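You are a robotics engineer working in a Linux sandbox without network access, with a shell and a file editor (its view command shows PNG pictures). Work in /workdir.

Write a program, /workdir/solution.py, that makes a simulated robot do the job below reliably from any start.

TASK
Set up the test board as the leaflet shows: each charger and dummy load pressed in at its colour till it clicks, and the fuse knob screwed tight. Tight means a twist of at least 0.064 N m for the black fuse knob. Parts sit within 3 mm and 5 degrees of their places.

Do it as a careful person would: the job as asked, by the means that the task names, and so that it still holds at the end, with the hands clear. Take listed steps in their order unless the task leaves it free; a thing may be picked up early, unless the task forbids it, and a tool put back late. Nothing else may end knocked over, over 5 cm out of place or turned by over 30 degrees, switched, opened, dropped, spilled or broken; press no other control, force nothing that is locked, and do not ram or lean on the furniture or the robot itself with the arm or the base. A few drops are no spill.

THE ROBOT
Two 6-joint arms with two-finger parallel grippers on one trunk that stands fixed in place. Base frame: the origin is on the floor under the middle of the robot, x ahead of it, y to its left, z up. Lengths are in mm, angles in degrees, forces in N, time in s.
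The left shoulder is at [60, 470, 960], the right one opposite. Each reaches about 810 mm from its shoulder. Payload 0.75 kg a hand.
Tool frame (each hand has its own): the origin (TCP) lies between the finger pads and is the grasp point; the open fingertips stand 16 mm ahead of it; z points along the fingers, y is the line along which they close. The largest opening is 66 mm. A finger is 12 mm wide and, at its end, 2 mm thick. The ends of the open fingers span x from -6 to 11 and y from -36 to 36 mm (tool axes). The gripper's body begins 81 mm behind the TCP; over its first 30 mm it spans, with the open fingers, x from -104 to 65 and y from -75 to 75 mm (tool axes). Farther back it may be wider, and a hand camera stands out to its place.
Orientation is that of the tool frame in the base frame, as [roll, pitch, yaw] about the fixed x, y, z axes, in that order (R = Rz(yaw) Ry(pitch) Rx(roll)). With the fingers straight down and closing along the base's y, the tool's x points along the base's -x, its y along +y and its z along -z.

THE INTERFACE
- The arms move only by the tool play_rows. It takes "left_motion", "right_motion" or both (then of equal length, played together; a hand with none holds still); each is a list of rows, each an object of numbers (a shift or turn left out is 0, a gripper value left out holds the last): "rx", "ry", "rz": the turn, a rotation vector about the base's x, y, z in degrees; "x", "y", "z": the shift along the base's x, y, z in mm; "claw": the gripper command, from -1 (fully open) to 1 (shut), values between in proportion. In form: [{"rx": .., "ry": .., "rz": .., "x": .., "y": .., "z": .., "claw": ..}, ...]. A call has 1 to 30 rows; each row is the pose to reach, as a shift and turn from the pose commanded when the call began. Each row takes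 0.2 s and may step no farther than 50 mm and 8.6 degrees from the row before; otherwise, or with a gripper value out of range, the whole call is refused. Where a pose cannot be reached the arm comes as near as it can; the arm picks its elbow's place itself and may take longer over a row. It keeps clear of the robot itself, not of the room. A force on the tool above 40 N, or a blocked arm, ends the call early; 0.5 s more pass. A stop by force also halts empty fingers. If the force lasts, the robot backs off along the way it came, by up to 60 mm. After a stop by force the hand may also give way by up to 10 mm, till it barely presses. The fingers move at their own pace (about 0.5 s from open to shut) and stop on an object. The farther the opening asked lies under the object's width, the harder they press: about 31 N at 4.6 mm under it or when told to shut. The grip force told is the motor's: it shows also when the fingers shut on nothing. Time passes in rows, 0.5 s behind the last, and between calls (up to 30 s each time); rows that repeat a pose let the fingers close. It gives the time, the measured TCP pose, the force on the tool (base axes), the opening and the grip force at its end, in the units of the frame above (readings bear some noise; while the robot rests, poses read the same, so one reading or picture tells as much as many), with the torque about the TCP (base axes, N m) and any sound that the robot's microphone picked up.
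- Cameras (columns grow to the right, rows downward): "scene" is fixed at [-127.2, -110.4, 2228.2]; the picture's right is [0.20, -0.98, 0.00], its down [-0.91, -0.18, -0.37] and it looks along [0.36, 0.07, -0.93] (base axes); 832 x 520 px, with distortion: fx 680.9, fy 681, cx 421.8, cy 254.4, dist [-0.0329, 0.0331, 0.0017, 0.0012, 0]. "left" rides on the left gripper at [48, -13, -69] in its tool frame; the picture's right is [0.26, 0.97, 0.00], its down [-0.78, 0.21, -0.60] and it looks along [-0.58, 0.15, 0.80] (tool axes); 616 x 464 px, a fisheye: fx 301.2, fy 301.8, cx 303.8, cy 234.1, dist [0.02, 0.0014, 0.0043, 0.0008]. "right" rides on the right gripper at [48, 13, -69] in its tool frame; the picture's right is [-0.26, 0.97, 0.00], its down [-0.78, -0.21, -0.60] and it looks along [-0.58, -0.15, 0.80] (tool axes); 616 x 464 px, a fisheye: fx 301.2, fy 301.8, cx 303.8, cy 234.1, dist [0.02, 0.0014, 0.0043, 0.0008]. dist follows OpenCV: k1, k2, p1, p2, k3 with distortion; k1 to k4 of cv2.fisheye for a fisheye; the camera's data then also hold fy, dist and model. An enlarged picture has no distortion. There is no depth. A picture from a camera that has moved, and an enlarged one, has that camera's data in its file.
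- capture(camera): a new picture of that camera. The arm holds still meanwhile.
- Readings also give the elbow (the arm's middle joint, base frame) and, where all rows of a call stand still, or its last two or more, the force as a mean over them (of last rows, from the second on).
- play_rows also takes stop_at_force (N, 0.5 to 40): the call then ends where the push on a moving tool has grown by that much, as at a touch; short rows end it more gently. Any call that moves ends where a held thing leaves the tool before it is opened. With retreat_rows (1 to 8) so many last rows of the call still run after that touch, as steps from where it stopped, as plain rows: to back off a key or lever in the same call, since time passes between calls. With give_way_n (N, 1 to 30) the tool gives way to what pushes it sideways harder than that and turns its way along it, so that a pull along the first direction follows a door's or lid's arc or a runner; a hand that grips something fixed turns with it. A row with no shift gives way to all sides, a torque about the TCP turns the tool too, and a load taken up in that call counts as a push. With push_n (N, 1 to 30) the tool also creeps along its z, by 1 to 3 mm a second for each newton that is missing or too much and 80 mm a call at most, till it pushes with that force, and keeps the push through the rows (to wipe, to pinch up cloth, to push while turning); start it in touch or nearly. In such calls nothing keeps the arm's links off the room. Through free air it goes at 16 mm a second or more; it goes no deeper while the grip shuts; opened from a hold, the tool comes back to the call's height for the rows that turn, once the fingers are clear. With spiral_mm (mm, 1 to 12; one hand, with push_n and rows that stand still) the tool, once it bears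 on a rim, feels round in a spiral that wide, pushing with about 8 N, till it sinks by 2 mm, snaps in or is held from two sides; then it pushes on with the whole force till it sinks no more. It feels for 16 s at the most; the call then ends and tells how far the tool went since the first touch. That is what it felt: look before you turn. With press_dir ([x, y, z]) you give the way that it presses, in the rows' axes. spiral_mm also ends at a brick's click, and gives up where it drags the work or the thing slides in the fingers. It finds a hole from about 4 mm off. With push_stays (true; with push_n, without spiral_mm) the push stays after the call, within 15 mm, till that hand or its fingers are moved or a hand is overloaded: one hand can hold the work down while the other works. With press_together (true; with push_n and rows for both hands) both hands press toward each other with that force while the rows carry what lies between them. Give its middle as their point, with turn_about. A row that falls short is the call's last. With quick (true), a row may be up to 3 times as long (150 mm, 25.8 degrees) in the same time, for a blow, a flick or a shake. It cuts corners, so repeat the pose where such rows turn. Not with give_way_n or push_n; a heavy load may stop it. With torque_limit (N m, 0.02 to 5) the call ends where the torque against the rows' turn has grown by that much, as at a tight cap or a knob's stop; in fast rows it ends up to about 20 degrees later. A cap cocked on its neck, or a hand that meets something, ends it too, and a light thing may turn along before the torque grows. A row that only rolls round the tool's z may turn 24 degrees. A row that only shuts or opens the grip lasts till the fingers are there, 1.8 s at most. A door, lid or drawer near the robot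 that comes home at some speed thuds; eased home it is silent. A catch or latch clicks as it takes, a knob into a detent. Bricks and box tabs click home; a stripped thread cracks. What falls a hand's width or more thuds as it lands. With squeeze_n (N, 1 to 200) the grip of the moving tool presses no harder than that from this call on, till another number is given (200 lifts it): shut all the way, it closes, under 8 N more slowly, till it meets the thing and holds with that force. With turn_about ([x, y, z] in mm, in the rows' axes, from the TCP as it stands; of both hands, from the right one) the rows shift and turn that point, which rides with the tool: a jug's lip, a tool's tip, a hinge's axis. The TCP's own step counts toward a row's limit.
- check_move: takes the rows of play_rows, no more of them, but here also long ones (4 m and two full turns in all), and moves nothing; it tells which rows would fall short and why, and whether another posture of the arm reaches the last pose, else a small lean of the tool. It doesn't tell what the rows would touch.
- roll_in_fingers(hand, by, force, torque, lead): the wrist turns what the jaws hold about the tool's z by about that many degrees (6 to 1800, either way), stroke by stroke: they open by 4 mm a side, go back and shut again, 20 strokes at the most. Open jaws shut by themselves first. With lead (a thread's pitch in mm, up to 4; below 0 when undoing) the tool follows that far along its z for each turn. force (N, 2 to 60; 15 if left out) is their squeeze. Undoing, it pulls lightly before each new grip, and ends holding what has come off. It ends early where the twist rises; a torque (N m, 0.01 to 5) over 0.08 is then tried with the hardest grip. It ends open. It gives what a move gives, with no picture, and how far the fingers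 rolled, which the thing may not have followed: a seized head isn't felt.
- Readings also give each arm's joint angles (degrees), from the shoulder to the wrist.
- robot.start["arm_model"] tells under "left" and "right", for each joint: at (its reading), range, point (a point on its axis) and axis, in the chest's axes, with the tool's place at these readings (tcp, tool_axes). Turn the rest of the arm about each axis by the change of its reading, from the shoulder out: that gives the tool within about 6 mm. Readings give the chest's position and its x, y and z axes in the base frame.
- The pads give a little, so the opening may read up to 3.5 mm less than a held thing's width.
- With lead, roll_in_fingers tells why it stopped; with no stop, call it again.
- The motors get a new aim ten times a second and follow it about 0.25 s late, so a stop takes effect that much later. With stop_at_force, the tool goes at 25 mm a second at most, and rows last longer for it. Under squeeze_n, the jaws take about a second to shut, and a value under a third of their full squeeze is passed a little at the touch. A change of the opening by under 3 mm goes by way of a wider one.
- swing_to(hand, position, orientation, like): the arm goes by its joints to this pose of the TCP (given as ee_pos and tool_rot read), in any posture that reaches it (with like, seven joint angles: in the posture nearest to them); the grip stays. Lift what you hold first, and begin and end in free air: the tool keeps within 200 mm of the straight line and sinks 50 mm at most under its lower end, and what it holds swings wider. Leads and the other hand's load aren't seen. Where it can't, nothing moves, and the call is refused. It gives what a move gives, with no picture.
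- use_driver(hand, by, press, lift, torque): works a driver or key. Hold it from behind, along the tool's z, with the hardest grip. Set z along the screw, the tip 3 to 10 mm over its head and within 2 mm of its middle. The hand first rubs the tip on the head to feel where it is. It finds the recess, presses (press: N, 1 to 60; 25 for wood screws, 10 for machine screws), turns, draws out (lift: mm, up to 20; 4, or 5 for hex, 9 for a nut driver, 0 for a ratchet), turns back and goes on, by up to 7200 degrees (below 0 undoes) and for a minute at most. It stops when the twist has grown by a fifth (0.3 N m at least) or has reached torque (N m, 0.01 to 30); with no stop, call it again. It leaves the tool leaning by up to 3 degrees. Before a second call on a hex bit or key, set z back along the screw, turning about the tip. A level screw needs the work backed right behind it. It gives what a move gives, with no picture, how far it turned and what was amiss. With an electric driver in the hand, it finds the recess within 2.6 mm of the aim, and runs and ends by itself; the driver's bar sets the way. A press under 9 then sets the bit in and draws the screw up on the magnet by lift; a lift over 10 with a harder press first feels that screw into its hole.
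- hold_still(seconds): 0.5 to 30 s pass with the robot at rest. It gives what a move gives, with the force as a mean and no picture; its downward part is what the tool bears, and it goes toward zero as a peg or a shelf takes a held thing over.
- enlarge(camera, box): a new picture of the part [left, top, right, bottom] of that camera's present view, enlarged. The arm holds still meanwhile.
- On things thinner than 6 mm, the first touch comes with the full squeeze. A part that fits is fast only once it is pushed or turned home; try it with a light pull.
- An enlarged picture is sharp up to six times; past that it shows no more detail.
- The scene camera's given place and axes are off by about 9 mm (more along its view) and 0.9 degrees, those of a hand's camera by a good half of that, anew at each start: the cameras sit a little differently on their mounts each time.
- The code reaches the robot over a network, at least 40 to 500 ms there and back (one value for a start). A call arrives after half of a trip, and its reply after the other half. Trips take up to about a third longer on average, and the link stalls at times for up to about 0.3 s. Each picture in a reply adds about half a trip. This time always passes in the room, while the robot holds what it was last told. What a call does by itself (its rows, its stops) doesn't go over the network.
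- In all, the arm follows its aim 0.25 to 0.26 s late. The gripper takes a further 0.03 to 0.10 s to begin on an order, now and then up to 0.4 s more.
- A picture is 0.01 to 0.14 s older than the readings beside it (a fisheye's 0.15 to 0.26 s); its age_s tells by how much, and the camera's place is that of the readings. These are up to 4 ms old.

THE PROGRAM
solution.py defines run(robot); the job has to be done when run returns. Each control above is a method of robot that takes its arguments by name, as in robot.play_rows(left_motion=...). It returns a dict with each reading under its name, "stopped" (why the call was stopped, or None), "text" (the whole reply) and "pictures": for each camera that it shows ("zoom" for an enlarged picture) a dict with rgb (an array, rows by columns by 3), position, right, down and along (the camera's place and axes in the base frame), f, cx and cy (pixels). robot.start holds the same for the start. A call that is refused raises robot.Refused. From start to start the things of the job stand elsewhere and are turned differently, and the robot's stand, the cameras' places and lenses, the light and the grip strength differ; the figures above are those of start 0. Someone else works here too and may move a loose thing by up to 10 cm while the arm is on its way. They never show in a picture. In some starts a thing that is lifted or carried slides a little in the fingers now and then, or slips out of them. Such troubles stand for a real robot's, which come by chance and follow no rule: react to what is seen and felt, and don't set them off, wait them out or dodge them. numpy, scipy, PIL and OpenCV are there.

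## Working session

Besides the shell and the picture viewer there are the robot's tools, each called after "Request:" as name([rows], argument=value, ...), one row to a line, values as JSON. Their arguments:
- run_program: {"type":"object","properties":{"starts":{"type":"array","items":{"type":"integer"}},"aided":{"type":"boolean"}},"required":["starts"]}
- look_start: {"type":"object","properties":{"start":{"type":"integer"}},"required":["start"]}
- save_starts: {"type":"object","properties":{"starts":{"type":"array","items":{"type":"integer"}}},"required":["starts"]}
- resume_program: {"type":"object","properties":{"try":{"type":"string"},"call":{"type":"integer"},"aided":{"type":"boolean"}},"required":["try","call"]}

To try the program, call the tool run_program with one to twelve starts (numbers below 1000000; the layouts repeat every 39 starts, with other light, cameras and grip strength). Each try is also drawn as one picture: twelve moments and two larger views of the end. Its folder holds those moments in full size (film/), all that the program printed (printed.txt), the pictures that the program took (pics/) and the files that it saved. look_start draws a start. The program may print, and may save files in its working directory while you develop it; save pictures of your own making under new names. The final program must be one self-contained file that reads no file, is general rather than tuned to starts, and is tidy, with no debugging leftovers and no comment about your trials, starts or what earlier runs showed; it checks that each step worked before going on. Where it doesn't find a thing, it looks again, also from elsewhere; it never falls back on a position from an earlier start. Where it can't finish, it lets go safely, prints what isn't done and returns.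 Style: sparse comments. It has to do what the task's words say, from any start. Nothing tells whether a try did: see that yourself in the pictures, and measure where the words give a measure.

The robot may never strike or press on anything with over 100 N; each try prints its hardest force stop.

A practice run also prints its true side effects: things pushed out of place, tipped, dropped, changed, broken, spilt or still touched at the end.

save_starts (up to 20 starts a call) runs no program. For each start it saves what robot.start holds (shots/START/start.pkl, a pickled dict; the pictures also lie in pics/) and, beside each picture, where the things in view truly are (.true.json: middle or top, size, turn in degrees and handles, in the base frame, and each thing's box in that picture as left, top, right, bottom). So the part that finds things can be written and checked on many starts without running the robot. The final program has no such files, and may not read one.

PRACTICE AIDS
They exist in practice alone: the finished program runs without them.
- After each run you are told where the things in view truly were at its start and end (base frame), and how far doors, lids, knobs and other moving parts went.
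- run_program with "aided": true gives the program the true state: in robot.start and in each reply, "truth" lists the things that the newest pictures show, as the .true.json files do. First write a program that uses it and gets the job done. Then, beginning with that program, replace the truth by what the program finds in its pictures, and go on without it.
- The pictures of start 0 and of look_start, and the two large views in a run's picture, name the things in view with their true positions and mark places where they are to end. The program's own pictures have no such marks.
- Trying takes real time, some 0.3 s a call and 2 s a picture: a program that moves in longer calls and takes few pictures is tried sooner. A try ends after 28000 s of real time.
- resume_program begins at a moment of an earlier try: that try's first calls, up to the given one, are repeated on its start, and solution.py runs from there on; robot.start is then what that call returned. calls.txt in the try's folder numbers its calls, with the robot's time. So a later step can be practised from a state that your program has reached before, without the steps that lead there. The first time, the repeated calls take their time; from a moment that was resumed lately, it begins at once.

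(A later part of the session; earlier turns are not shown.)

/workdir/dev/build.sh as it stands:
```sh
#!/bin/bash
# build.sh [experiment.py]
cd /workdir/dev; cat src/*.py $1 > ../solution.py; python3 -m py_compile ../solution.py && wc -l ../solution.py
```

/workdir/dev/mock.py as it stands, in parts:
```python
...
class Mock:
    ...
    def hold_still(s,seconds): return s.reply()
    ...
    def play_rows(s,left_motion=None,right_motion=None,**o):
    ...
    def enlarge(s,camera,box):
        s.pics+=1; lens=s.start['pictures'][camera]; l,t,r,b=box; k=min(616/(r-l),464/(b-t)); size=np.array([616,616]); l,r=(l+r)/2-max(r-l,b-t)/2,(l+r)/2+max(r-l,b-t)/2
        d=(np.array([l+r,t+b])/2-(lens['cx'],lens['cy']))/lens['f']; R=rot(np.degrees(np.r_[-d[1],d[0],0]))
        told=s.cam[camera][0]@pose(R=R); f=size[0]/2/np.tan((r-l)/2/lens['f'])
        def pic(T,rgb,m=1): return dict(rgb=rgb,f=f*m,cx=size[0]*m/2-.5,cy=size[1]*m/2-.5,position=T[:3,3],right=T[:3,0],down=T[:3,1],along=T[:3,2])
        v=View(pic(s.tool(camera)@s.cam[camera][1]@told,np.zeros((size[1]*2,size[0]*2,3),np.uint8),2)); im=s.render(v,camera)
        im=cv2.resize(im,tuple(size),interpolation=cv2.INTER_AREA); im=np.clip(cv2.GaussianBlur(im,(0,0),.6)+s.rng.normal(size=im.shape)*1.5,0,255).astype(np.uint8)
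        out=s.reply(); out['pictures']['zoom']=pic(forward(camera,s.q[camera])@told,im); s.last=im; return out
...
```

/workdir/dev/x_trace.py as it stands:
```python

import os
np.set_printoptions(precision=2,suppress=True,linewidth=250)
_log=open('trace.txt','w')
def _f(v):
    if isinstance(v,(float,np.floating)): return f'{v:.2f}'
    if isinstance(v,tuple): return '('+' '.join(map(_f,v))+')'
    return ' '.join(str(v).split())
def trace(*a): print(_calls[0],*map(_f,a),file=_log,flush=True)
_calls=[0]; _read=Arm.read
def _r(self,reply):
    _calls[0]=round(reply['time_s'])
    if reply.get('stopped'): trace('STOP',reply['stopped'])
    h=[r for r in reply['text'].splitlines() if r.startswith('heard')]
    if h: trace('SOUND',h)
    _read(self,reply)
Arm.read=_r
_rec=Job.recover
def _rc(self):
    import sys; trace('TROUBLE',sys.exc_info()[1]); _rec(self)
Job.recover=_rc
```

```bash
cd /workdir/dev; ./build.sh x_trace.py; head -80 /tmp/mk/trace25.txt
```

```text
1944 ../solution.py
93 route 2.71 []
103 refined white charger True (1.17 1.52)
110 gripped white charger 0.17 35.00 36 34 9.09 [-14.45 42.17 79.56 2.45 88.72 -6.16]
119 held white charger 0.61 46 0.68 [ 7. -0.3 3.37] [ 0.05 10.96 -0.01]
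119 seat 0.91 86 [ 0.66 -0.36 0.4 ] [0.12 0.07 0.01]
119 TROUBLE the white charger has shifted between the fingers
128 held white charger 0.36 48 0.66 [ 3.99 -4.1 6.08] [ 3.97 15.37 1.87]
128 seat 0.99 114 [ 0.84 -0.73 0.82] [ 0.18 -0.01 0.05]
131 hover 0.71 [-0.34 0.54 3.6 ] [ -42.9 59.57 34.41 -2.57 64.22 -163.37]
132 in [-0.25 0.03 0.13]
134 down 8 [-0.33 -0.06 0.12] []
134 TROUBLE the white charger did not find its hole
142 held white charger 0.34 46 0.66 [ 5.02 -3.58 5.24] [ 3.71 15.45 1.78]
142 seat 0.99 112 [ 0.85 -0.73 0.79] [0.19 0.02 0.05]
146 hover 0.78 [-0.48 0.74 3.85] [ -42.89 59.64 34.24 -2.59 64.31 -163.08]
148 in [-0.48 0.29 0.18]
149 down 8 [-0.27 -0.38 0.1 ] []
149 TROUBLE the white charger did not find its hole
164 held white charger 0.64 49 0.72 [-2.29 -0.1 -0.53] [ 0.41 -2.99 0.18]
182 refined yellow charger True (0.34 0.52)
190 gripped yellow charger 0.19 35.00 36 24 8.86 [-16.03 20.9 116.31 12.15 19.18 -14.99]
198 held yellow charger 0.82 124 0.86 [-0.22 0.02 0.1 ] [-0.01 -0.17 -0.04]
198 seat 1.00 174 [0.41 0.22 0.41] [0.04 0.02 0.06]
200 hover 0.50 [0.11 1.04 3.55] [-54.72 53.1 46.85 2.29 56.3 3.76]
202 in [ 0.05 -0.37 -3.4 ]
203 down 8 [ 0.07 -0.34 -8.21] []
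205 down 19.00 [ -0.05 -0.31 -18.7 ] []
207 SOUND ['heard: snap']
207 pressed 7 ['snap'] None
207 home True [ -0.05 -0.31 -18.7 ]
218 refined green charger True (0.58 0.43)
225 gripped green charger 0.06 35.00 36 24 7.89 [-29.9 13.29 127.72 31.12 18.31 -46.06]
235 held green charger 0.79 119 0.88 [-0.02 -0.01 0.18] [ 0.04 -0.13 -0.08]
235 seat 1.00 109 [0.22 0.51 0.53] [0.05 0.19 0. ]
237 hover 0.54 [0.2 1.22 4.12] [-60.69 51.59 48.42 4.98 56.19 -2.86]
239 in [-0.1 -0.22 -2.91]
240 down 8 [-0.01 -0.16 -8.58] []
242 down 19.00 [ -0.08 -0.16 -18.77] []
244 SOUND ['heard: snap']
244 pressed 7 ['snap'] None
244 home True [ -0.08 -0.16 -18.77]
255 refined red charger True (1.71 0.49)
263 gripped red charger 0.25 35.00 36 55 6.15 [-21.81 56.48 60.02 -23.81 85.17 129.71]
281 held red charger 0.69 93 0.78 [-0.38 -0.18 0.83] [ 0.06 -0.14 -0.07]
281 seat 1.00 78 [ 0.48 -0.35 -0.19] [ 0.01 0. -0.04]
284 hover 0.77 [-0.74 0.72 3.45] [-33.89 49.13 70.4 -64.74 22.12 -98.63]
285 in [ 0.7 -2.82 0.47]
287 down 8 [ 1.18 -2.78 0.49] []
287 TROUBLE the red charger did not find its hole
295 held red charger 0.68 92 0.78 [-0.03 0.01 0.03] [-0. -0.07 -0.01]
295 seat 1.00 71 [ 0.49 -0.34 -0.21] [-0.01 0.03 -0.06]
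298 hover 0.28 [-0.81 1.05 3.51] [-33.85 49.17 70.42 -65.43 22.13 -98.07]
299 in [ 0.84 -2.74 0.46]
301 down 8 [ 0.71 -2.41 0.36] []
301 TROUBLE the red charger did not find its hole
309 held red charger 0.68 92 0.78 [ 0.06 -0.02 -0.01] [-0.05 0.06 -0. ]
309 seat 1.00 71 [ 0.48 -0.34 -0.21] [-0.01 0.03 -0.05]
311 hover 0.47 [-1.36 0.15 3.41] [-33.77 49.1 70.47 -64.87 22.23 -98.54]
313 in [ 0.9 -2.99 0.44]
315 down 8 [ 0.28 -2.97 0.45] []
315 TROUBLE the red charger did not find its hole
329 held red charger 0.70 94 0.77 [ 0.49 0.15 -0.23] [-0.02 -0.02 -0.01]
349 refined white charger True (2.30 0.71)
357 gripped white charger 0.29 35.00 36 34 9.72 [ 7.52 6.34 147.11 -52.44 35.92 127.79]
366 held white charger 0.85 135 0.70 [0.41 0. 0.21] [ 0.06 0.1 -0.02]
366 seat 1.00 137 [0.33 0.16 0.22] [0.05 0.02 0.08]
369 hover 0.48 [-1.13 0.01 4.12] [-41.97 51.32 53.59 -9.76 43.21 23.59]
371 in [ 0.12 -0.26 -1.68]
372 down 8 [ 0.02 -0.34 -7.69] []
374 down 19.00 [ 0.07 -0.35 -18.2 ] []
375 SOUND ['heard: snap']
375 pressed 7 ['snap'] None
375 home True [ 0.05 -0.35 -18.81]
386 refined red charger True (1.31 0.36)
394 gripped red charger 0.32 35.00 36 48 7.42 [-61.58 52.46 72.67 31.7 88.4 32.53]
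403 held red charger 0.88 129 0.91 [-0.28 0.24 0.27] [ 0.11 -0.13 0.03]
403 seat 1.00 45 [0.51 0. 0.04] [ 0.03 0.03 -0. ]
406 hover 0.13 [1.03 0.32 3.3 ] [-34.87 49.39 62.96 -35.59 28.55 51.62]
408 in [ 2.06 -1.24 0.08]
409 down 8 [ 1.74 -0.89 0.1 ] []
```

Request:
run_program(starts=[25])

```text
start 25: the program ran to its end; ended at 2512 s after 985 calls; force stops 0; side effects: none; picture: runs/024_start25/film.png
truly, at the start (base frame, mm): test board middle [459.0, -42.0, 772.0], turned -149.0 degrees; red charger middle [465.0, 193.0, 762.0], turned -55.0 degrees; red dummy load middle [404.0, -346.0, 792.0], turned -118.0 degrees; white charger middle [434.0, 369.0, 788.0], turned -99.0 degrees; white dummy load middle [553.0, -347.0, 792.0], turned -118.0 degrees; blue charger middle [550.0, 186.0, 762.0], turned 14.0 degrees; blue dummy load middle [436.0, -286.0, 792.0], turned -118.0 degrees; yellow charger middle [499.0, 358.0, 788.0], turned -99.0 degrees; yellow dummy load middle [463.0, -377.0, 792.0], turned -118.0 degrees; green charger middle [423.0, 301.0, 788.0], turned -99.0 degrees; green dummy load middle [494.0, -317.0, 792.0], turned -118.0 degrees; black fuse knob middle [628.0, -358.0, 769.0], turned 21.0 degrees; charger block middle [494.0, 324.0, 763.0], turned -99.0 degrees; load block middle [479.0, -347.0, 763.0], turned -118.0 degrees
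truly, at the end (base frame, mm): test board middle [459.0, -41.0, 772.0], turned -149.0 degrees; red charger middle [593.0, 28.0, 807.0], turned 31.0 degrees; red dummy load middle [280.0, 204.0, 757.0], turned -21.0 degrees; white charger middle [541.0, -3.0, 808.0], turned 31.0 degrees; white dummy load middle [542.0, -3.0, 855.0], turned -149.0 degrees; blue charger middle [490.0, -35.0, 808.0], turned 31.0 degrees; blue dummy load middle [489.0, -35.0, 855.0], turned -149.0 degrees; yellow charger middle [438.0, -66.0, 807.0], turned -149.0 degrees; yellow dummy load middle [438.0, -66.0, 855.0], turned -149.0 degrees; green charger middle [387.0, -96.0, 808.0], turned -149.0 degrees; green dummy load middle [387.0, -96.0, 855.0], turned -148.0 degrees; black fuse knob middle [333.0, -129.0, 795.0], turned -33.0 degrees; free end of the full spare tape roll middle [324.0, 690.0, 984.0], turned to 0.0 degrees (shut -10.0, open 178.0); full spare tape roll middle [310.0, 750.0, 984.0], turned -90.0 degrees; twelve volt two amp adapter box middle [100.0, 760.0, 984.0], turned -87.0 degrees; load block middle [478.0, -347.0, 763.0], turned -117.0 degrees
truly, parts that move: free end of the full spare tape roll turns from -10 (shut) to 178 (open) degrees: 0 at the start, 0 to 0 on the way, 0 at the end; flat adapter box lid turns from 0 (shut) to 170 (open) degrees: -0 at the start, -0 to -0 on the way, -0 at the end; long box lid turns from 0 (shut) to 170 (open) degrees: -0 at the start, -0 to -0 on the way, -0 at the end; small flat box lid turns from 0 (shut) to 170 (open) degrees: -0 at the start, -0 to -0 on the way, -0 at the end; gashed adapter box lid turns from 0 (shut) to 170 (open) degrees: -0 at the start, -0 to -0 on the way, -0 at the end
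Trying again: the white charger did not find its hole
Trying again: the white charger has shifted between the fingers
Trying again: the seat of the red load was not where it should be
Trying again: the seat of the red load was not where it should be
Trying again: there is no way to mount the red load
Trying again: there is no way to mount the red load
Trying again: there is no way to mount the red load
Trying again: there is no way to mount the red load
Trying again: there is no way to mount the red load
Trying again: the knob did not get tight
Trying again: the knob did not get tight
Trying again: the knob did not get tight
Trying again: the knob did not get tight
Trying again: the knob did not get tight
Trying again: the knob did not get tight
Trying again: the knob did not get tight
Trying again: the knob did not get tight
Not done: ['red load'] False
```

```bash
cd /workdir/runs/024_start25; ls; cut -c1-170 trace.txt | grep -v stroke | head -220
```

```text
calls.txt
film
film.png
pics
printed.txt
solution.py
trace.txt
152 route 2.02 []
164 refined yellow charger True (2.11 1.13)
170 gripped yellow charger 0.55 34.80 36 24 8.68 [-13.57 21.59 115.83 3.27 19.16 -9.93]
178 held yellow charger 0.88 132 0.88 [ 1.03 -0.44 0.61] [0.04 1.46 0.16]
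178 seat 0.96 186 [-2.88 0.3 -1.19] [ 0.31 0.45 -0.27]
185 hover 0.84 [-0.17 1.03 4.77] [-52.06 52.4 47.97 -7.91 56.43 8.94]
186 in [-0.85 0.26 -1.41]
188 down 8 [-1.36 0.7 -5.84] []
190 down 19.00 [ -1.51 0.84 -14.1 ] []
192 SOUND ['heard: snap']
192 pressed 10 ['snap'] None
192 home True [ -1.39 0.81 -19. ]
202 refined white charger True (1.23 0.32)
212 gripped white charger 1.11 35.00 36 34 9.07 [-12.21 44.83 75.42 -6.02 94.31 -1.62]
222 held white charger 0.62 84 0.72 [-4.23 -1.97 -2.89] [ 2.23 -5.83 0.51]
222 seat 1.00 87 [ 0.45 0.44 -0.54] [0.08 0.12 0.03]
232 hover 1.08 [-0.04 1.41 4.12] [ -38.16 49.45 60.72 -30.57 36.94 -140.99]
233 in [-0.42 2.72 2.74]
235 down 8 [-1.96 6.9 0.9 ] []
235 TROUBLE the white charger did not find its hole
242 held white charger 0.76 58 0.76 [4.27 0.68 4.52] [-1.14 8.48 0.21]
242 seat 1.00 81 [-0.04 0.24 -0.49] [-0.02 0.08 0.01]
242 TROUBLE the white charger has shifted between the fingers
250 held white charger 0.87 66 0.73 [0.6 0.95 1.04] [-1.14 1.55 -0.7 ]
250 seat 1.00 100 [-0.61 1.12 -0.93] [0.07 0.22 0.09]
261 hover 1.31 [-0.21 1.49 3.3 ] [ -39.85 53.64 48.07 -15.9 51.91 -154.65]
262 in [ 0.36 0.49 -0.46]
264 down 8 [-0.15 3.43 -4.24] []
266 down 19.00 [ 0.01 4.13 -12.63] []
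273 SOUND ['heard: snap']
273 pressed 22 ['snap'] None
273 home True [ -0.2 3.11 -20.18]
285 refined green charger True (1.40 2.90)
293 gripped green charger 0.66 35.20 36 24 7.99 [-26.68 14.2 126.34 18.98 19.6 -36.94]
302 held green charger 0.89 132 0.87 [-0.31 0.18 0.18] [-0.58 0.47 -0.2 ]
302 seat 0.95 122 [-1.76 0.88 -1.2 ] [0.16 0.05 0.14]
306 hover 0.68 [-0.12 0.67 3.39] [-57.8 51.46 48.71 -5.6 57.31 2.57]
308 in [-0.84 -0.3 -1.99]
309 down 8 [-0.76 -0.39 -5.51] []
311 down 19.00 [ -0.39 0.41 -13.15] []
313 SOUND ['heard: snap']
313 pressed 10 ['snap'] None
313 home True [ -0.53 0.58 -19.24]
325 refined red charger True (0.88 0.08)
332 gripped red charger 0.52 34.40 36 48 8.12 [-50.86 43.57 91.55 47.55 57.66 60.45]
344 held red charger 0.96 143 0.93 [ 1.01 -0.13 -0.57] [-0.04 2.02 -0.07]
344 seat 0.93 70 [-0.15 -1.05 0.13] [ 0.04 -0.01 -0.1 ]
350 hover 0.87 [-0.11 0.39 2.2 ] [-32.36 50.83 62.57 -50.29 28.69 61.55]
351 in [-0.32 -0.46 -3.17]
352 down 8 [-0.72 -0.24 -5.92] []
354 down 19.00 [ -0.62 0.52 -12.71] []
356 SOUND ['heard: snap']
356 pressed 10 ['snap'] None
356 home True [ -0.18 0.59 -19.16]
366 refined blue charger True (1.77 0.27)
374 gripped blue charger 0.69 34.90 36 110 22.20 [-24.11 50.24 68.15 -24.61 51.98 63.94]
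381 held blue charger 0.89 151 0.87 [-2.06 -0.94 0.31] [ 0.49 0.24 -0.16]
398 refined blue charger True (0.98 1.14)
404 gripped blue charger 0.98 35.10 36 41 7.59 [-63.48 43.78 96.7 34.82 78.53 33.51]
413 held blue charger 0.86 139 0.88 [ 0.14 -0.33 -0.18] [ 0.23 -0.19 0.16]
413 seat 0.93 77 [-0.82 -0.08 -0.24] [ 0.19 0.19 -0.04]
423 hover 0.69 [0.2 0.27 3.09] [-45.7 44.32 68.57 -18.82 29.74 23.67]
424 in [ 1.01 0.04 -0.64]
425 down 8 [-0.06 0.61 -4.89] []
427 down 19.00 [ -0.13 1.7 -12.91] []
431 SOUND ['heard: snap']
431 pressed 13 ['snap'] None
431 home True [ -0.44 0.86 -19.49]
436 route -1.98 []
447 refined yellow load True (3.88 0.82)
455 gripped yellow load 0.72 20.60 22 0 11.17 [ 11.44 26.57 104.16 3.48 48.37 43.47]
462 held yellow load 0.70 113 0.82 [ 0.47 -0.36 -2.45] [0.39 0.04 0.29]
462 seat 0.92 91 [ 0.24 0.12 -0.14] [-0.04 -0.03 0.38]
469 hover 1.01 [0.53 0.5 4.45] [ 45.15 45.22 53.24 4.29 80.95 108.27]
470 in [-1.26 -0.08 -2. ]
471 down 6.50 [-0.85 -0.26 -6.31] []
473 SOUND ['heard: snap']
473 pressed 7 ['snap'] None
473 home True [-0.52 -0.43 -7.7 ]
482 refined green load True (1.92 1.75)
490 gripped green load 0.58 21.00 22 0 11.14 [17.78 33.23 91.32 3.7 55.36 49.71]
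496 held green load 0.78 127 0.80 [-1.02 -1.22 0.13] [0.29 0.51 0.71]
496 seat 0.90 92 [ 1.04 0.16 -0.72] [-0.19 0.34 0.25]
502 hover 0.99 [ 0.52 -0.15 3.43] [ 47.46 32.78 75.49 3.26 71.42 110.21]
503 in [-1.61 -0.55 -2.81]
504 down 6.50 [-2.07 -0.43 -6.31] []
505 SOUND ['heard: snap']
505 pressed 7 ['snap'] None
505 home True [-2.44 0.2 -8.01]
518 refined blue load True (1.60 2.36)
526 gripped blue load 0.75 12.40 14 24 10.05 [ 17.23 19.66 120.62 42.79 26.18 -74.29]
532 held blue load 0.79 107 0.74 [-1.5 -0.4 0.21] [-0.65 0.11 -0.07]
532 seat 0.81 111 [ 0.12 -0.54 0.41] [ 0.29 -0.25 0.02]
540 hover 1.06 [-0.3 0.06 3.47] [46.96 40.18 65.4 -5.93 51. 25.49]
542 in [ 0.82 -0.65 -1.86]
543 down 6.50 [-0.04 -0.85 -5.37] []
544 SOUND ['heard: snap']
544 pressed 7 ['snap'] None
544 home True [ 0.25 -0.79 -7.19]
554 refined white load True (0.73 0.82)
566 gripped white load 0.19 12.70 14 34 9.85 [ 1.68 33.13 99.59 52.78 38.94 -93.88]
573 held white load 0.92 115 0.59 [-0.13 0.08 0.45] [-0.69 0.07 -0.26]
573 seat 0.85 78 [-0.28 0.89 0.21] [0.32 0.19 0.35]
579 hover 0.92 [-0.26 -0.12 2.12] [45.94 48.19 53.85 -8.76 45.16 26.22]
580 in [ 0.16 -0.01 -3.11]
582 SOUND ['heard: snap']
582 down 6.50 [-0.41 0.45 -6.68] ['snap']
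582 pressed 4 ['snap'] None
582 home True [-0.41 0.45 -6.68]
592 refined red load True (1.61 0.72)
598 gripped red load 0.43 13.00 14 41 7.09 [ 30.55 41.75 87.26 -16.97 86.92 -20.09]
612 held red load 0.81 87 0.79 [-0.19 -2.45 2.1 ] [3.29 1.19 1.41]
612 seat 0.27 3 [4.14 3.85 0.02] [-0.01 0.01 0.01]
623 TROUBLE the seat of the red load was not where it should be
634 held red load 0.82 89 0.82 [ 3.62 -0.53 3.7 ] [0.5 7.4 0.35]
634 seat 0.75 6 [-7.24 -2.91 0. ] [-0. -0. 0.06]
644 TROUBLE the seat of the red load was not where it should be
651 held red load 0.85 92 0.87 [-2.3 0.25 -4.87] [ 0.13 -6.48 -0.03]
682 refined red load True (1.78 2.44)
696 refined red load True (1.04 3.65)
703 gripped red load 1.00 21.00 22 90 21.80 [ 37.48 16.61 132.41 6.53 29.93 -153.53]
714 held red load 0.80 149 0.71 [-4.55 -1.12 1.82] [ 0.99 -0.28 -0.65]
740 refined red load True (1.53 1.10)
746 refined red load True (0.89 1.84)
753 gripped red load 0.74 20.80 22 90 23.60 [ -60.47 43.08 80.6 -3.19 58.11 -115.7 ]
760 held red load 0.83 156 0.64 [ 0.43 0.57 -1.16] [0.48 0.82 0.15]
782 refined red load True (3.01 5.41)
782 TROUBLE there is no way to mount the red load
787 route 7.00 []
787 TROUBLE there is no way to mount the red load
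794 route 7.00 []
794 TROUBLE there is no way to mount the red load
794 route 7.00 []
794 TROUBLE there is no way to mount the red load
794 route 7.00 []
794 TROUBLE there is no way to mount the red load
794 route -2.00 []
812 refined black knob True (0.82 1.30)
821 gripped black knob 0.58 24.50 26 12 10.94 [ 7.65 50.74 62.58 11.85 56.93 -33.96]
829 held black knob 0.75 73 0.66 [ 0.87 -0.07 -0.98] [-1.13 0.17 0.25]
829 seat 1.00 68 [-0.06 -0.22 -0.27] [ 0.29 0.08 -0.04]
835 hover 0.48 [-0.11 1.66 4.21] [ 51.5 20.35 107.21 0.39 39.7 12. ]
837 in [ 0.26 -1.87 -2.81]
838 down 8 [ 0. -2.51 -7.72] []
839 down 15.00 [ -0.04 -2.84 -11.51] []
840 pressed 4 [] None
840 home True [ 0.02 -0.91 -15.33]
848 knob 0.90 86 [ 0.1 -0.77 2.23] 84 right
1047 TROUBLE the knob did not get tight
1054 knob 0.83 80 [ 0.09 -0.43 -0.51] 84 right
1255 TROUBLE the knob did not get tight
1262 knob 0.80 77 [ 0.41 -0.19 -1.28] 84 right
1462 TROUBLE the knob did not get tight
1469 knob 0.78 75 [ 0.33 -0.29 -1.39] 84 right
1672 TROUBLE the knob did not get tight
1679 knob 0.84 81 [ 0.11 -0.53 -1.94] 84 right
1883 TROUBLE the knob did not get tight
1890 knob 0.80 77 [ 0.07 -0.03 -0.83] 84 right
2092 TROUBLE the knob did not get tight
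2099 knob 0.83 80 [-0.11 -0.1 -0.76] 84 right
2299 TROUBLE the knob did not get tight
2306 knob 0.76 73 [ 0.21 -0.35 -1.41] 84 right
2503 TROUBLE the knob did not get tight
```

View /workdir/runs/024_start25/film.png

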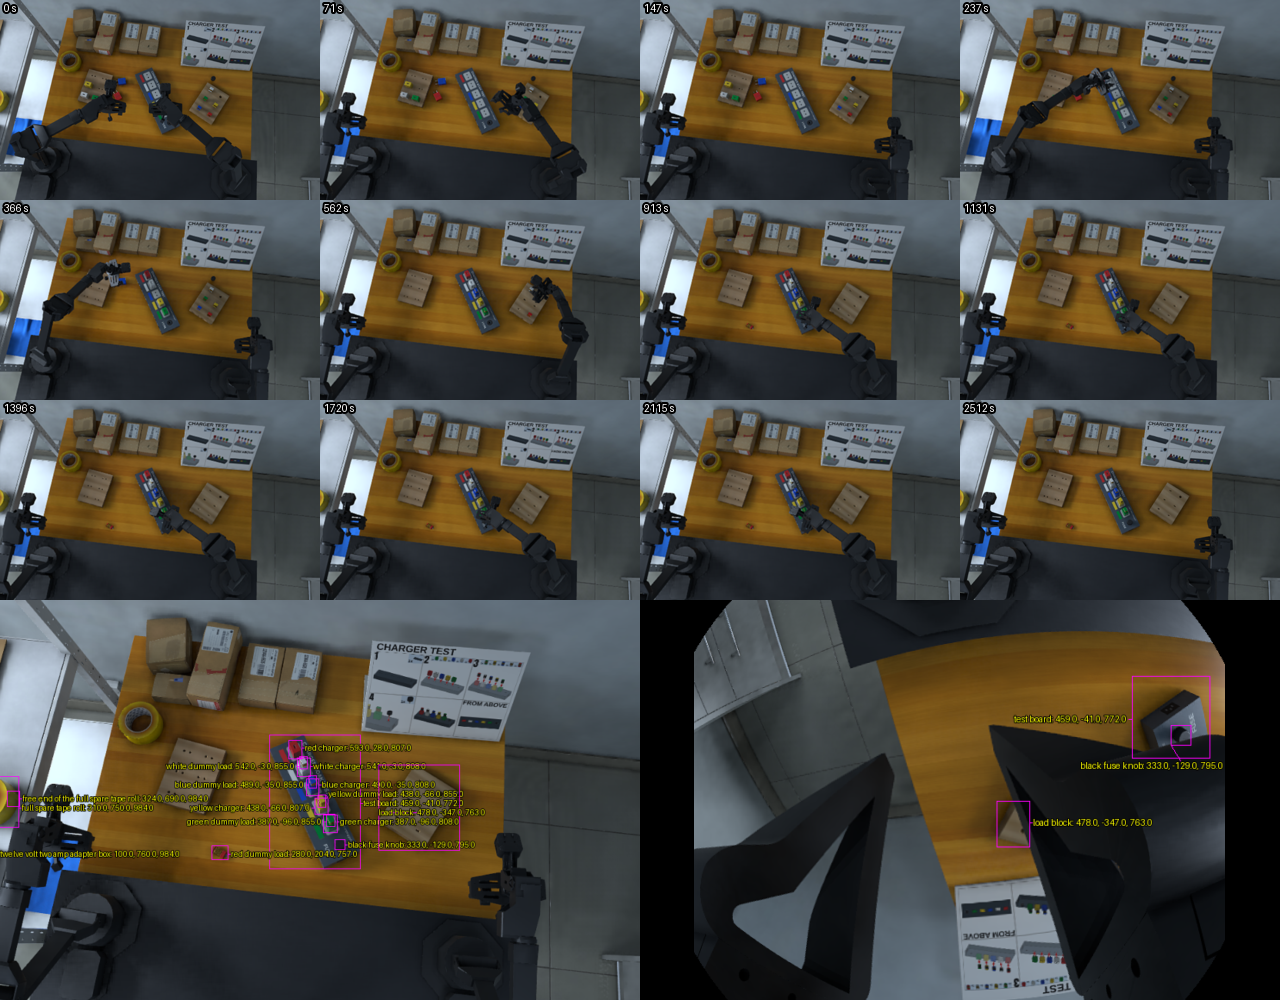

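```bash
cd /workdir/runs/024_start25; ls -l --time-style=full-iso . | cut -c24-; ls -l --time-style=full-iso pics | cut -c24- | sed -n '2,6p;60,62p;$p'; ls pics | wc -l; head -30 calls.txt | cut -c1-200; ls -l --time-style=full-iso /workdir/solution.py
```

```text
t   21897 1970-01-01 00:00:00.000000000 +0000 calls.txt
t    4096 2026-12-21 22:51:28.984751200 +0000 film
t 1335108 1970-01-01 00:00:00.000000000 +0000 film.png
t    4096 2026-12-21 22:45:26.364738702 +0000 pics
t     867 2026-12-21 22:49:56.352748007 +0000 printed.txt
t   98945 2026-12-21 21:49:44.788625329 +0000 solution.py
t   14104 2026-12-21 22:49:48.420747734 +0000 trace.txt
t    268 1970-01-01 00:00:00.000000000 +0000 000_left.json
t 353215 1970-01-01 00:00:00.000000000 +0000 000_left.png
t    270 1970-01-01 00:00:00.000000000 +0000 000_right.json
t 346209 1970-01-01 00:00:00.000000000 +0000 000_right.png
t    272 1970-01-01 00:00:00.000000000 +0000 000_scene.json
t    195 1970-01-01 00:00:00.000000000 +0000 192_zoom.json
t 436612 1970-01-01 00:00:00.000000000 +0000 192_zoom.png
t    196 1970-01-01 00:00:00.000000000 +0000 209_zoom.json
t 399499 1970-01-01 00:00:00.000000000 +0000 982_zoom.png
142
1 0.8 s swing_to
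2 1.6 s swing_to
3 5.8 s play_rows
4 8.9 s play_rows
5 8.9 s enlarge
6 11.7 s play_rows
7 11.8 s enlarge
8 15.8 s play_rows
9 20.7 s play_rows
10 20.7 s enlarge
11 22.7 s play_rows
12 22.8 s enlarge
13 40.4 s play_rows
14 46.9 s play_rows
15 49.3 s play_rows
16 49.3 s enlarge
17 55.4 s play_rows
18 55.5 s enlarge
19 62.9 s play_rows
20 63.0 s enlarge
21 70.6 s play_rows
22 71.3 s play_rows
23 71.4 s enlarge
24 76.7 s play_rows
25 76.8 s enlarge
26 84.3 s play_rows
27 90.3 s play_rows
28 90.3 s enlarge
29 95.7 s play_rows
30 95.7 s enlarge
-rw-r--r-- 1 agent agent 98945 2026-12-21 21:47:33.480509093 +0000 /workdir/solution.py
```

```bash
cd /workdir/runs/024_start25; grep stroke trace.txt | head -32 | cut -c1-150; cat printed.txt | tail -5
```

```text
872 stroke 25.10 -0.08 -0.08 0.33 [ 1.24 0.59 -1.43] []
885 stroke 24.90 -0.08 -0.15 0.70 [ 1.22 0.48 -2.23] []
898 stroke 24.80 -0.08 -0.12 0.69 [ 0.63 0.66 -2.74] []
912 stroke 24.90 -0.08 -0.11 0.59 [ 0.43 0.46 -2.94] []
925 stroke 25.10 -0.08 -0.08 0.32 [-0.24 0.87 -3.03] []
938 stroke 25.10 -0.08 -0.11 0.80 [-1.14 1.03 -3.36] []
951 stroke 24.70 -0.08 -0.08 0.43 [ 0.03 0.76 -3.54] []
964 stroke 24.70 -0.08 -0.05 0.61 [ 0.73 0.56 -3.23] []
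977 stroke 25.10 -0.08 -0.20 0.46 [-0.43 0.95 -3.43] []
990 stroke 25.40 -0.08 -0.18 0.53 [ 0.65 0.67 -3.02] []
1003 stroke 25.00 -0.08 -0.23 0.65 [ 0.75 0.57 -2.92] []
1016 stroke 25.20 -0.08 -0.29 0.89 [ 0.95 0.37 -2.61] []
1029 stroke 25.10 -0.08 -0.22 0.66 [ 0.95 0.57 -2.52] []
1042 stroke 24.90 -0.08 -0.27 0.67 [ 1.17 0.59 -2.4 ] []
1078 stroke 21.00 -0.05 -0.28 0.68 [-10.71 2.34 -4.28] []
1091 stroke 16.00 -0.05 -0.12 0.42 [-14.65 2.89 -4.72] []
1104 stroke 18.10 -0.05 -0.13 0.55 [-13.19 2.49 -4.81] []
1117 stroke 17.10 -0.05 -0.15 0.43 [-14.04 2.79 -4.61] []
1130 stroke 14.50 -0.05 -0.16 0.20 [-15.8 2.78 -4.7 ] []
1144 stroke 15.80 -0.05 -0.13 0.24 [-14.83 2.98 -4.72] []
1157 stroke 15.30 -0.05 -0.09 0.47 [-15.15 2.88 -4.72] []
1170 stroke 18.20 -0.05 -0.23 0.61 [-13.47 2.5 -4.8 ] []
1184 stroke 14.50 -0.05 -0.12 0.42 [-15.81 2.67 -4.81] []
1197 stroke 15.90 -0.05 -0.14 0.66 [-14.46 2.68 -4.72] []
1210 stroke 14.90 -0.05 -0.22 0.34 [-15.24 2.99 -4.82] []
1224 stroke 16.10 -0.05 -0.09 0.32 [-14.64 2.8 -4.61] []
1237 stroke 15.20 -0.05 -0.12 0.26 [-15.1 2.89 -4.6 ] []
1250 stroke 18.80 -0.05 -0.34 0.96 [-12.88 2.51 -4.6 ] []
1286 stroke 21.80 -0.08 -0.09 0.16 [-9.14 1.66 -4.03] []
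1299 stroke 16.20 -0.08 -0.13 0.50 [-14.85 2.45 -4.6 ] []
1313 stroke 15.10 -0.08 -0.15 0.15 [-15.71 2.56 -4.29] []
1326 stroke 18.90 -0.08 -0.33 0.99 [-12.91 1.98 -4.69] []
Trying again: the knob did not get tight
Trying again: the knob did not get tight
Trying again: the knob did not get tight
Trying again: the knob did not get tight
Not done: ['red load'] False
```

```bash
cd /workdir
cp solution.py dev/sol_024.py
cat > solution.py <<'E'
import time
def run(robot):
    def T(name,f):
        t=time.time(); r=f(); print(name,'wall %.2f'%(time.time()-t),'sim',r['time_s'],'at %.1f'%(t%10000))
    up=[dict(z=2.0*i) for i in range(1,31)]; down=[dict(z=-2.0*i) for i in range(1,31)]
    T('hold1',lambda:robot.hold_still(seconds=1))
    T('hold20',lambda:robot.hold_still(seconds=20))
    T('up',lambda:robot.play_rows(left_motion=up))
    T('down',lambda:robot.play_rows(left_motion=down))
    T('one',lambda:robot.play_rows(left_motion=up[:1]))
    T('zoom',lambda:robot.enlarge(camera='left',box=[100,100,300,300]))
    t=time.process_time()
    while time.process_time()-t<10: pass
    T('after10cpu',lambda:robot.play_rows(left_motion=up[:1]))
E
```

```text
(no output)
```

Request:
run_program(starts=[25])

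```text
start 25: the program crashed; ended at 36 s after 6 calls; force stops 0; side effects: none; picture: runs/025_start25/film.png
truly, at the start (base frame, mm): test board middle [459.0, -42.0, 772.0], turned -149.0 degrees; red charger middle [465.0, 193.0, 762.0], turned -55.0 degrees; red dummy load middle [404.0, -346.0, 792.0], turned -118.0 degrees; white charger middle [434.0, 369.0, 788.0], turned -99.0 degrees; white dummy load middle [553.0, -347.0, 792.0], turned -118.0 degrees; blue charger middle [550.0, 186.0, 762.0], turned 14.0 degrees; blue dummy load middle [436.0, -286.0, 792.0], turned -118.0 degrees; yellow charger middle [499.0, 358.0, 788.0], turned -99.0 degrees; yellow dummy load middle [463.0, -377.0, 792.0], turned -118.0 degrees; green charger middle [423.0, 301.0, 788.0], turned -99.0 degrees; green dummy load middle [494.0, -317.0, 792.0], turned -118.0 degrees; black fuse knob middle [628.0, -358.0, 769.0], turned 21.0 degrees; charger block middle [494.0, 324.0, 763.0], turned -99.0 degrees; load block middle [479.0, -347.0, 763.0], turned -118.0 degrees
truly, at the end (base frame, mm): test board middle [459.0, -42.0, 772.0], turned -149.0 degrees; red charger middle [465.0, 193.0, 762.0], turned -55.0 degrees; red dummy load middle [404.0, -346.0, 792.0], turned -118.0 degrees; white charger middle [434.0, 369.0, 788.0], turned -99.0 degrees; white dummy load middle [553.0, -347.0, 792.0], turned -118.0 degrees; blue charger middle [550.0, 186.0, 762.0], turned 14.0 degrees; blue dummy load middle [436.0, -286.0, 792.0], turned -118.0 degrees; yellow charger middle [499.0, 358.0, 788.0], turned -99.0 degrees; yellow dummy load middle [463.0, -377.0, 792.0], turned -118.0 degrees; green charger middle [423.0, 301.0, 788.0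], turned -99.0 degrees; green dummy load middle [494.0, -317.0, 792.0], turned -118.0 degrees; black fuse knob middle [628.0, -358.0, 769.0], turned 21.0 degrees; charger block middle [494.0, 324.0, 763.0], turned -99.0 degrees; load block middle [479.0, -347.0, 763.0], turned -118.0 degrees
hold1 wall 2.11 sim 1.6 at 4406.7
hold20 wall 22.90 sim 22.1 at 4408.8
up wall 8.60 sim 28.7 at 4431.7
down wall 8.92 sim 35.3 at 4440.3
one wall 1.98 sim 36.0 at 4449.3
Traceback (most recent call last):
  File "solution.py", line 11, in run
    T('zoom',lambda:robot.enlarge(camera='left',box=[100,100,300,300]))
    ~^^^^^^^^^^^^^^^^^^^^^^^^^^^^^^^^^^^^^^^^^^^^^^^^^^^^^^^^^^^^^^^^^^
  File "solution.py", line 4, in T
    t=time.time(); r=f(); print(name,'wall %.2f'%(time.time()-t),'sim',r['time_s'],'at %.1f'%(t%10000))
                                                                       ~^^^^^^^^^^
KeyError: 'time_s'
```

Request:
run_program(starts=[2])

```text
start 2: the program crashed; ended at 37 s after 6 calls; force stops 0; side effects: none; picture: runs/026_start2/film.png
truly, at the start (base frame, mm): test board middle [405.0, 38.0, 772.0], turned -131.0 degrees; red charger middle [460.0, 316.0, 788.0], turned -90.0 degrees; red dummy load middle [352.0, -305.0, 792.0], turned -92.0 degrees; white charger middle [394.0, 384.0, 788.0], turned -90.0 degrees; white dummy load middle [486.0, -243.0, 792.0], turned -92.0 degrees; blue charger middle [582.0, 329.0, 772.0], turned -115.0 degrees; blue dummy load middle [354.0, -238.0, 792.0], turned -92.0 degrees; yellow charger middle [442.0, 491.0, 762.0], turned 8.0 degrees; yellow dummy load middle [418.0, -308.0, 792.0], turned -92.0 degrees; green charger middle [394.0, 316.0, 788.0], turned -90.0 degrees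; green dummy load middle [420.0, -240.0, 792.0], turned -92.0 degrees; black fuse knob middle [565.0, -347.0, 769.0], turned 133.0 degrees; charger block middle [460.0, 350.0, 763.0], turned -90.0 degrees; packing tape roll middle [550.0, 503.0, 774.0], turned -88.0 degrees; load block middle [419.0, -274.0, 763.0], turned -92.0 degrees; small flat box lid middle [713.0, 481.0, 784.0], turned to -0.0 degrees (shut 0.0, open 170.0)
truly, at the end (base frame, mm): test board middle [405.0, 38.0, 772.0], turned -131.0 degrees; red charger middle [460.0, 316.0, 788.0], turned -90.0 degrees; red dummy load middle [352.0, -305.0, 792.0], turned -92.0 degrees; white charger middle [394.0, 384.0, 788.0], turned -90.0 degrees; white dummy load middle [486.0, -243.0, 792.0], turned -92.0 degrees; blue charger middle [582.0, 329.0, 772.0], turned -115.0 degrees; blue dummy load middle [354.0, -238.0, 792.0], turned -92.0 degrees; yellow charger middle [442.0, 491.0, 762.0], turned 8.0 degrees; yellow dummy load middle [418.0, -308.0, 792.0], turned -92.0 degrees; green charger middle [394.0, 316.0, 788.0], turned -90.0 degrees; green dummy load middle [420.0, -240.0, 792.0], turned -92.0 degrees; black fuse knob middle [565.0, -347.0, 769.0], turned 133.0 degrees; charger block middle [460.0, 350.0, 763.0], turned -90.0 degrees; packing tape roll middle [550.0, 503.0, 774.0], turned -88.0 degrees; load block middle [419.0, -274.0, 763.0], turned -92.0 degrees; small flat box lid middle [713.0, 481.0, 784.0], turned to -0.0 degrees (shut 0.0, open 170.0)
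truly, parts that move: small flat box lid turns from 0 (shut) to 170 (open) degrees: -0 at the start, -0 to -0 on the way, -0 at the end
hold1 wall 1.84 sim 1.7 at 4514.2
hold20 wall 14.41 sim 22.3 at 4516.1
up wall 4.41 sim 29.0 at 4530.5
down wall 4.28 sim 35.6 at 4534.9
one wall 1.23 sim 36.5 at 4539.2
Traceback (most recent call last):
  File "solution.py", line 11, in run
    T('zoom',lambda:robot.enlarge(camera='left',box=[100,100,300,300]))
    ~^^^^^^^^^^^^^^^^^^^^^^^^^^^^^^^^^^^^^^^^^^^^^^^^^^^^^^^^^^^^^^^^^^
  File "solution.py", line 4, in T
    t=time.time(); r=f(); print(name,'wall %.2f'%(time.time()-t),'sim',r['time_s'],'at %.1f'%(t%10000))
                                                                       ~^^^^^^^^^^
KeyError: 'time_s'
```

```bash
cd /workdir; cp dev/sol_024.py solution.py
cd runs/024_start25; grep enlarge calls.txt | awk '{printf "%s@%s ",$1,$2}'; echo; cat > /workdir/dev/picsheet.py <<'E'
import sys,cv2,numpy as np,glob
d=sys.argv[1]; ims=[]
for n in sys.argv[2:]:
    f=glob.glob(f'{d}/pics/{int(n):03d}_zoom.png')[0]
    im=cv2.resize(cv2.imread(f),(410,410),interpolation=cv2.INTER_AREA); cv2.putText(im,n,(5,20),0,0.7,(255,0,255),2); ims.append(im)
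while len(ims)%3 and len(ims)>3: ims.append(0*ims[0])
cv2.imwrite('/workdir/v/a.png',np.vstack([np.hstack(ims[i:i+3]) for i in range(0,len(ims),3)]))
E
```

```text
5@8.9 7@11.8 10@20.7 12@22.8 16@49.3 18@55.5 20@63.0 23@71.4 25@76.8 28@90.3 30@95.7 32@102.9 34@108.3 36@113.3 38@137.1 40@140.9 43@152.2 46@164.0 54@177.7 71@202.5 82@222.1 98@241.9 104@250.2 128@284.8 138@301.7 152@325.4 162@344.2 177@366.1 187@381.1 195@393.6 197@397.8 205@413.4 226@447.5 235@461.9 249@482.0 259@496.4 271@518.3 280@532.6 294@554.4 304@573.5 315@592.1 324@612.2 326@619.8 328@623.1 332@633.9 334@639.5 336@643.7 339@651.0 349@678.1 351@682.2 354@696.0 363@714.0 372@733.9 374@740.4 376@745.8 385@759.5 393@771.8 395@781.5 404@812.0 415@829.1 430@847.9 498@1054.0 566@1261.9 634@1469.0 706@1678.8 778@1890.2 848@2098.7 916@2305.8 
```

```bash
cd /workdir; python3 dev/picsheet.py runs/024_start25 54 82 98 104 162 235 324 332 415
```

```text
Traceback (most recent call last):
  File "/workdir/dev/picsheet.py", line 4, in <module>
    f=glob.glob(f'{d}/pics/{int(n):03d}_zoom.png')[0]
      ~~~~~~~~~~~~~~~~~~~~~~~~~~~~~~~~~~~~~~~~~~~~^^^
IndexError: list index out of range
```

View /workdir/v/a.png

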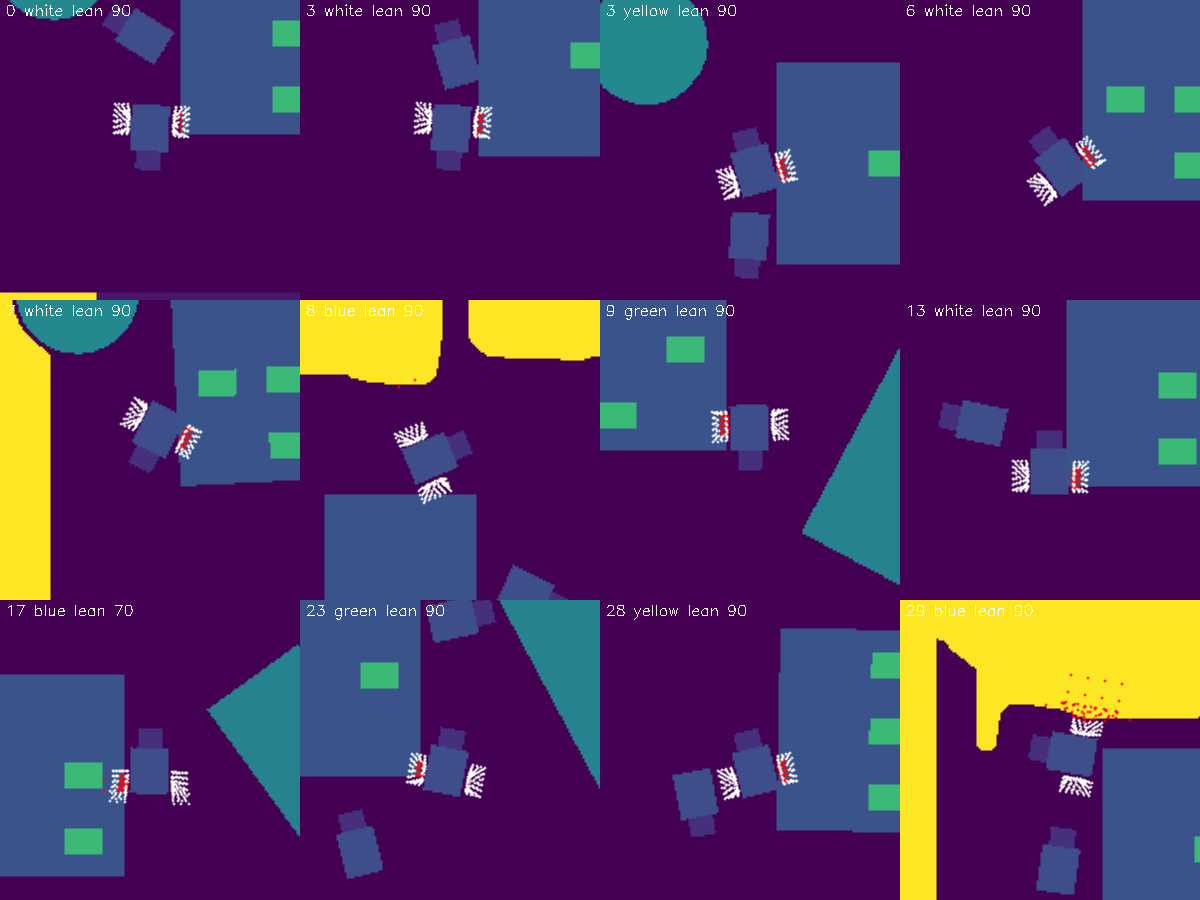

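```bash
cd /workdir; ls runs/024_start25/pics | grep png | tr '\n' ' '
```

```text
000_left.png 000_right.png 000_scene.png 006_zoom.png 009_zoom.png 013_zoom.png 015_zoom.png 021_zoom.png 024_zoom.png 027_zoom.png 031_zoom.png 034_zoom.png 039_zoom.png 042_zoom.png 045_zoom.png 047_zoom.png 050_zoom.png 053_zoom.png 055_zoom.png 059_zoom.png 063_zoom.png 072_zoom.png 092_zoom.png 104_zoom.png 122_zoom.png 129_zoom.png 155_zoom.png 166_zoom.png 181_zoom.png 192_zoom.png 209_zoom.png 219_zoom.png 228_zoom.png 230_zoom.png 239_zoom.png 261_zoom.png 271_zoom.png 286_zoom.png 296_zoom.png 309_zoom.png 319_zoom.png 333_zoom.png 344_zoom.png 356_zoom.png 365_zoom.png 367_zoom.png 369_zoom.png 374_zoom.png 376_zoom.png 378_zoom.png 381_zoom.png 392_zoom.png 394_zoom.png 398_zoom.png 407_zoom.png 417_zoom.png 419_zoom.png 421_zoom.png 430_zoom.png 438_zoom.png 441_zoom.png 450_zoom.png 462_zoom.png 477_zoom.png 549_zoom.png 621_zoom.png 691_zoom.png 766_zoom.png 840_zoom.png 912_zoom.png 982_zoom.png 
```

```bash
cd /workdir; cat > /workdir/dev/picsheet.py <<'E'
# picsheet.py RUN t1 t2 ... : the zoom pictures taken nearest to these robot times
import sys,cv2,numpy as np,glob
d=sys.argv[1]; ims=[]
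times=[float(l.split()[1]) for l in open(d+'/calls.txt') if 'enlarge' in l]
files=sorted(glob.glob(d+'/pics/*_zoom.png'),key=lambda f:int(f.split('/')[-1].split('_')[0]))
for n in sys.argv[2:]:
    k=int(np.argmin(np.abs(np.array(times)-float(n))))
    im=cv2.imread(files[k]); s=410/max(im.shape); im=cv2.resize(im,None,fx=s,fy=s,interpolation=cv2.INTER_AREA)
    out=np.zeros((410,410,3),np.uint8); out[:im.shape[0],:im.shape[1]]=im; cv2.putText(out,n,(5,20),0,0.7,(255,0,255),2); ims.append(out)
while len(ims)%3 and len(ims)>3: ims.append(0*ims[0])
cv2.imwrite('/workdir/v/a.png',np.vstack([np.hstack(ims[i:i+3]) for i in range(0,len(ims),3)]))
E
python3 dev/picsheet.py runs/024_start25 178 222 242 250 344 462 612 634 829
```

```text
(no output)
```

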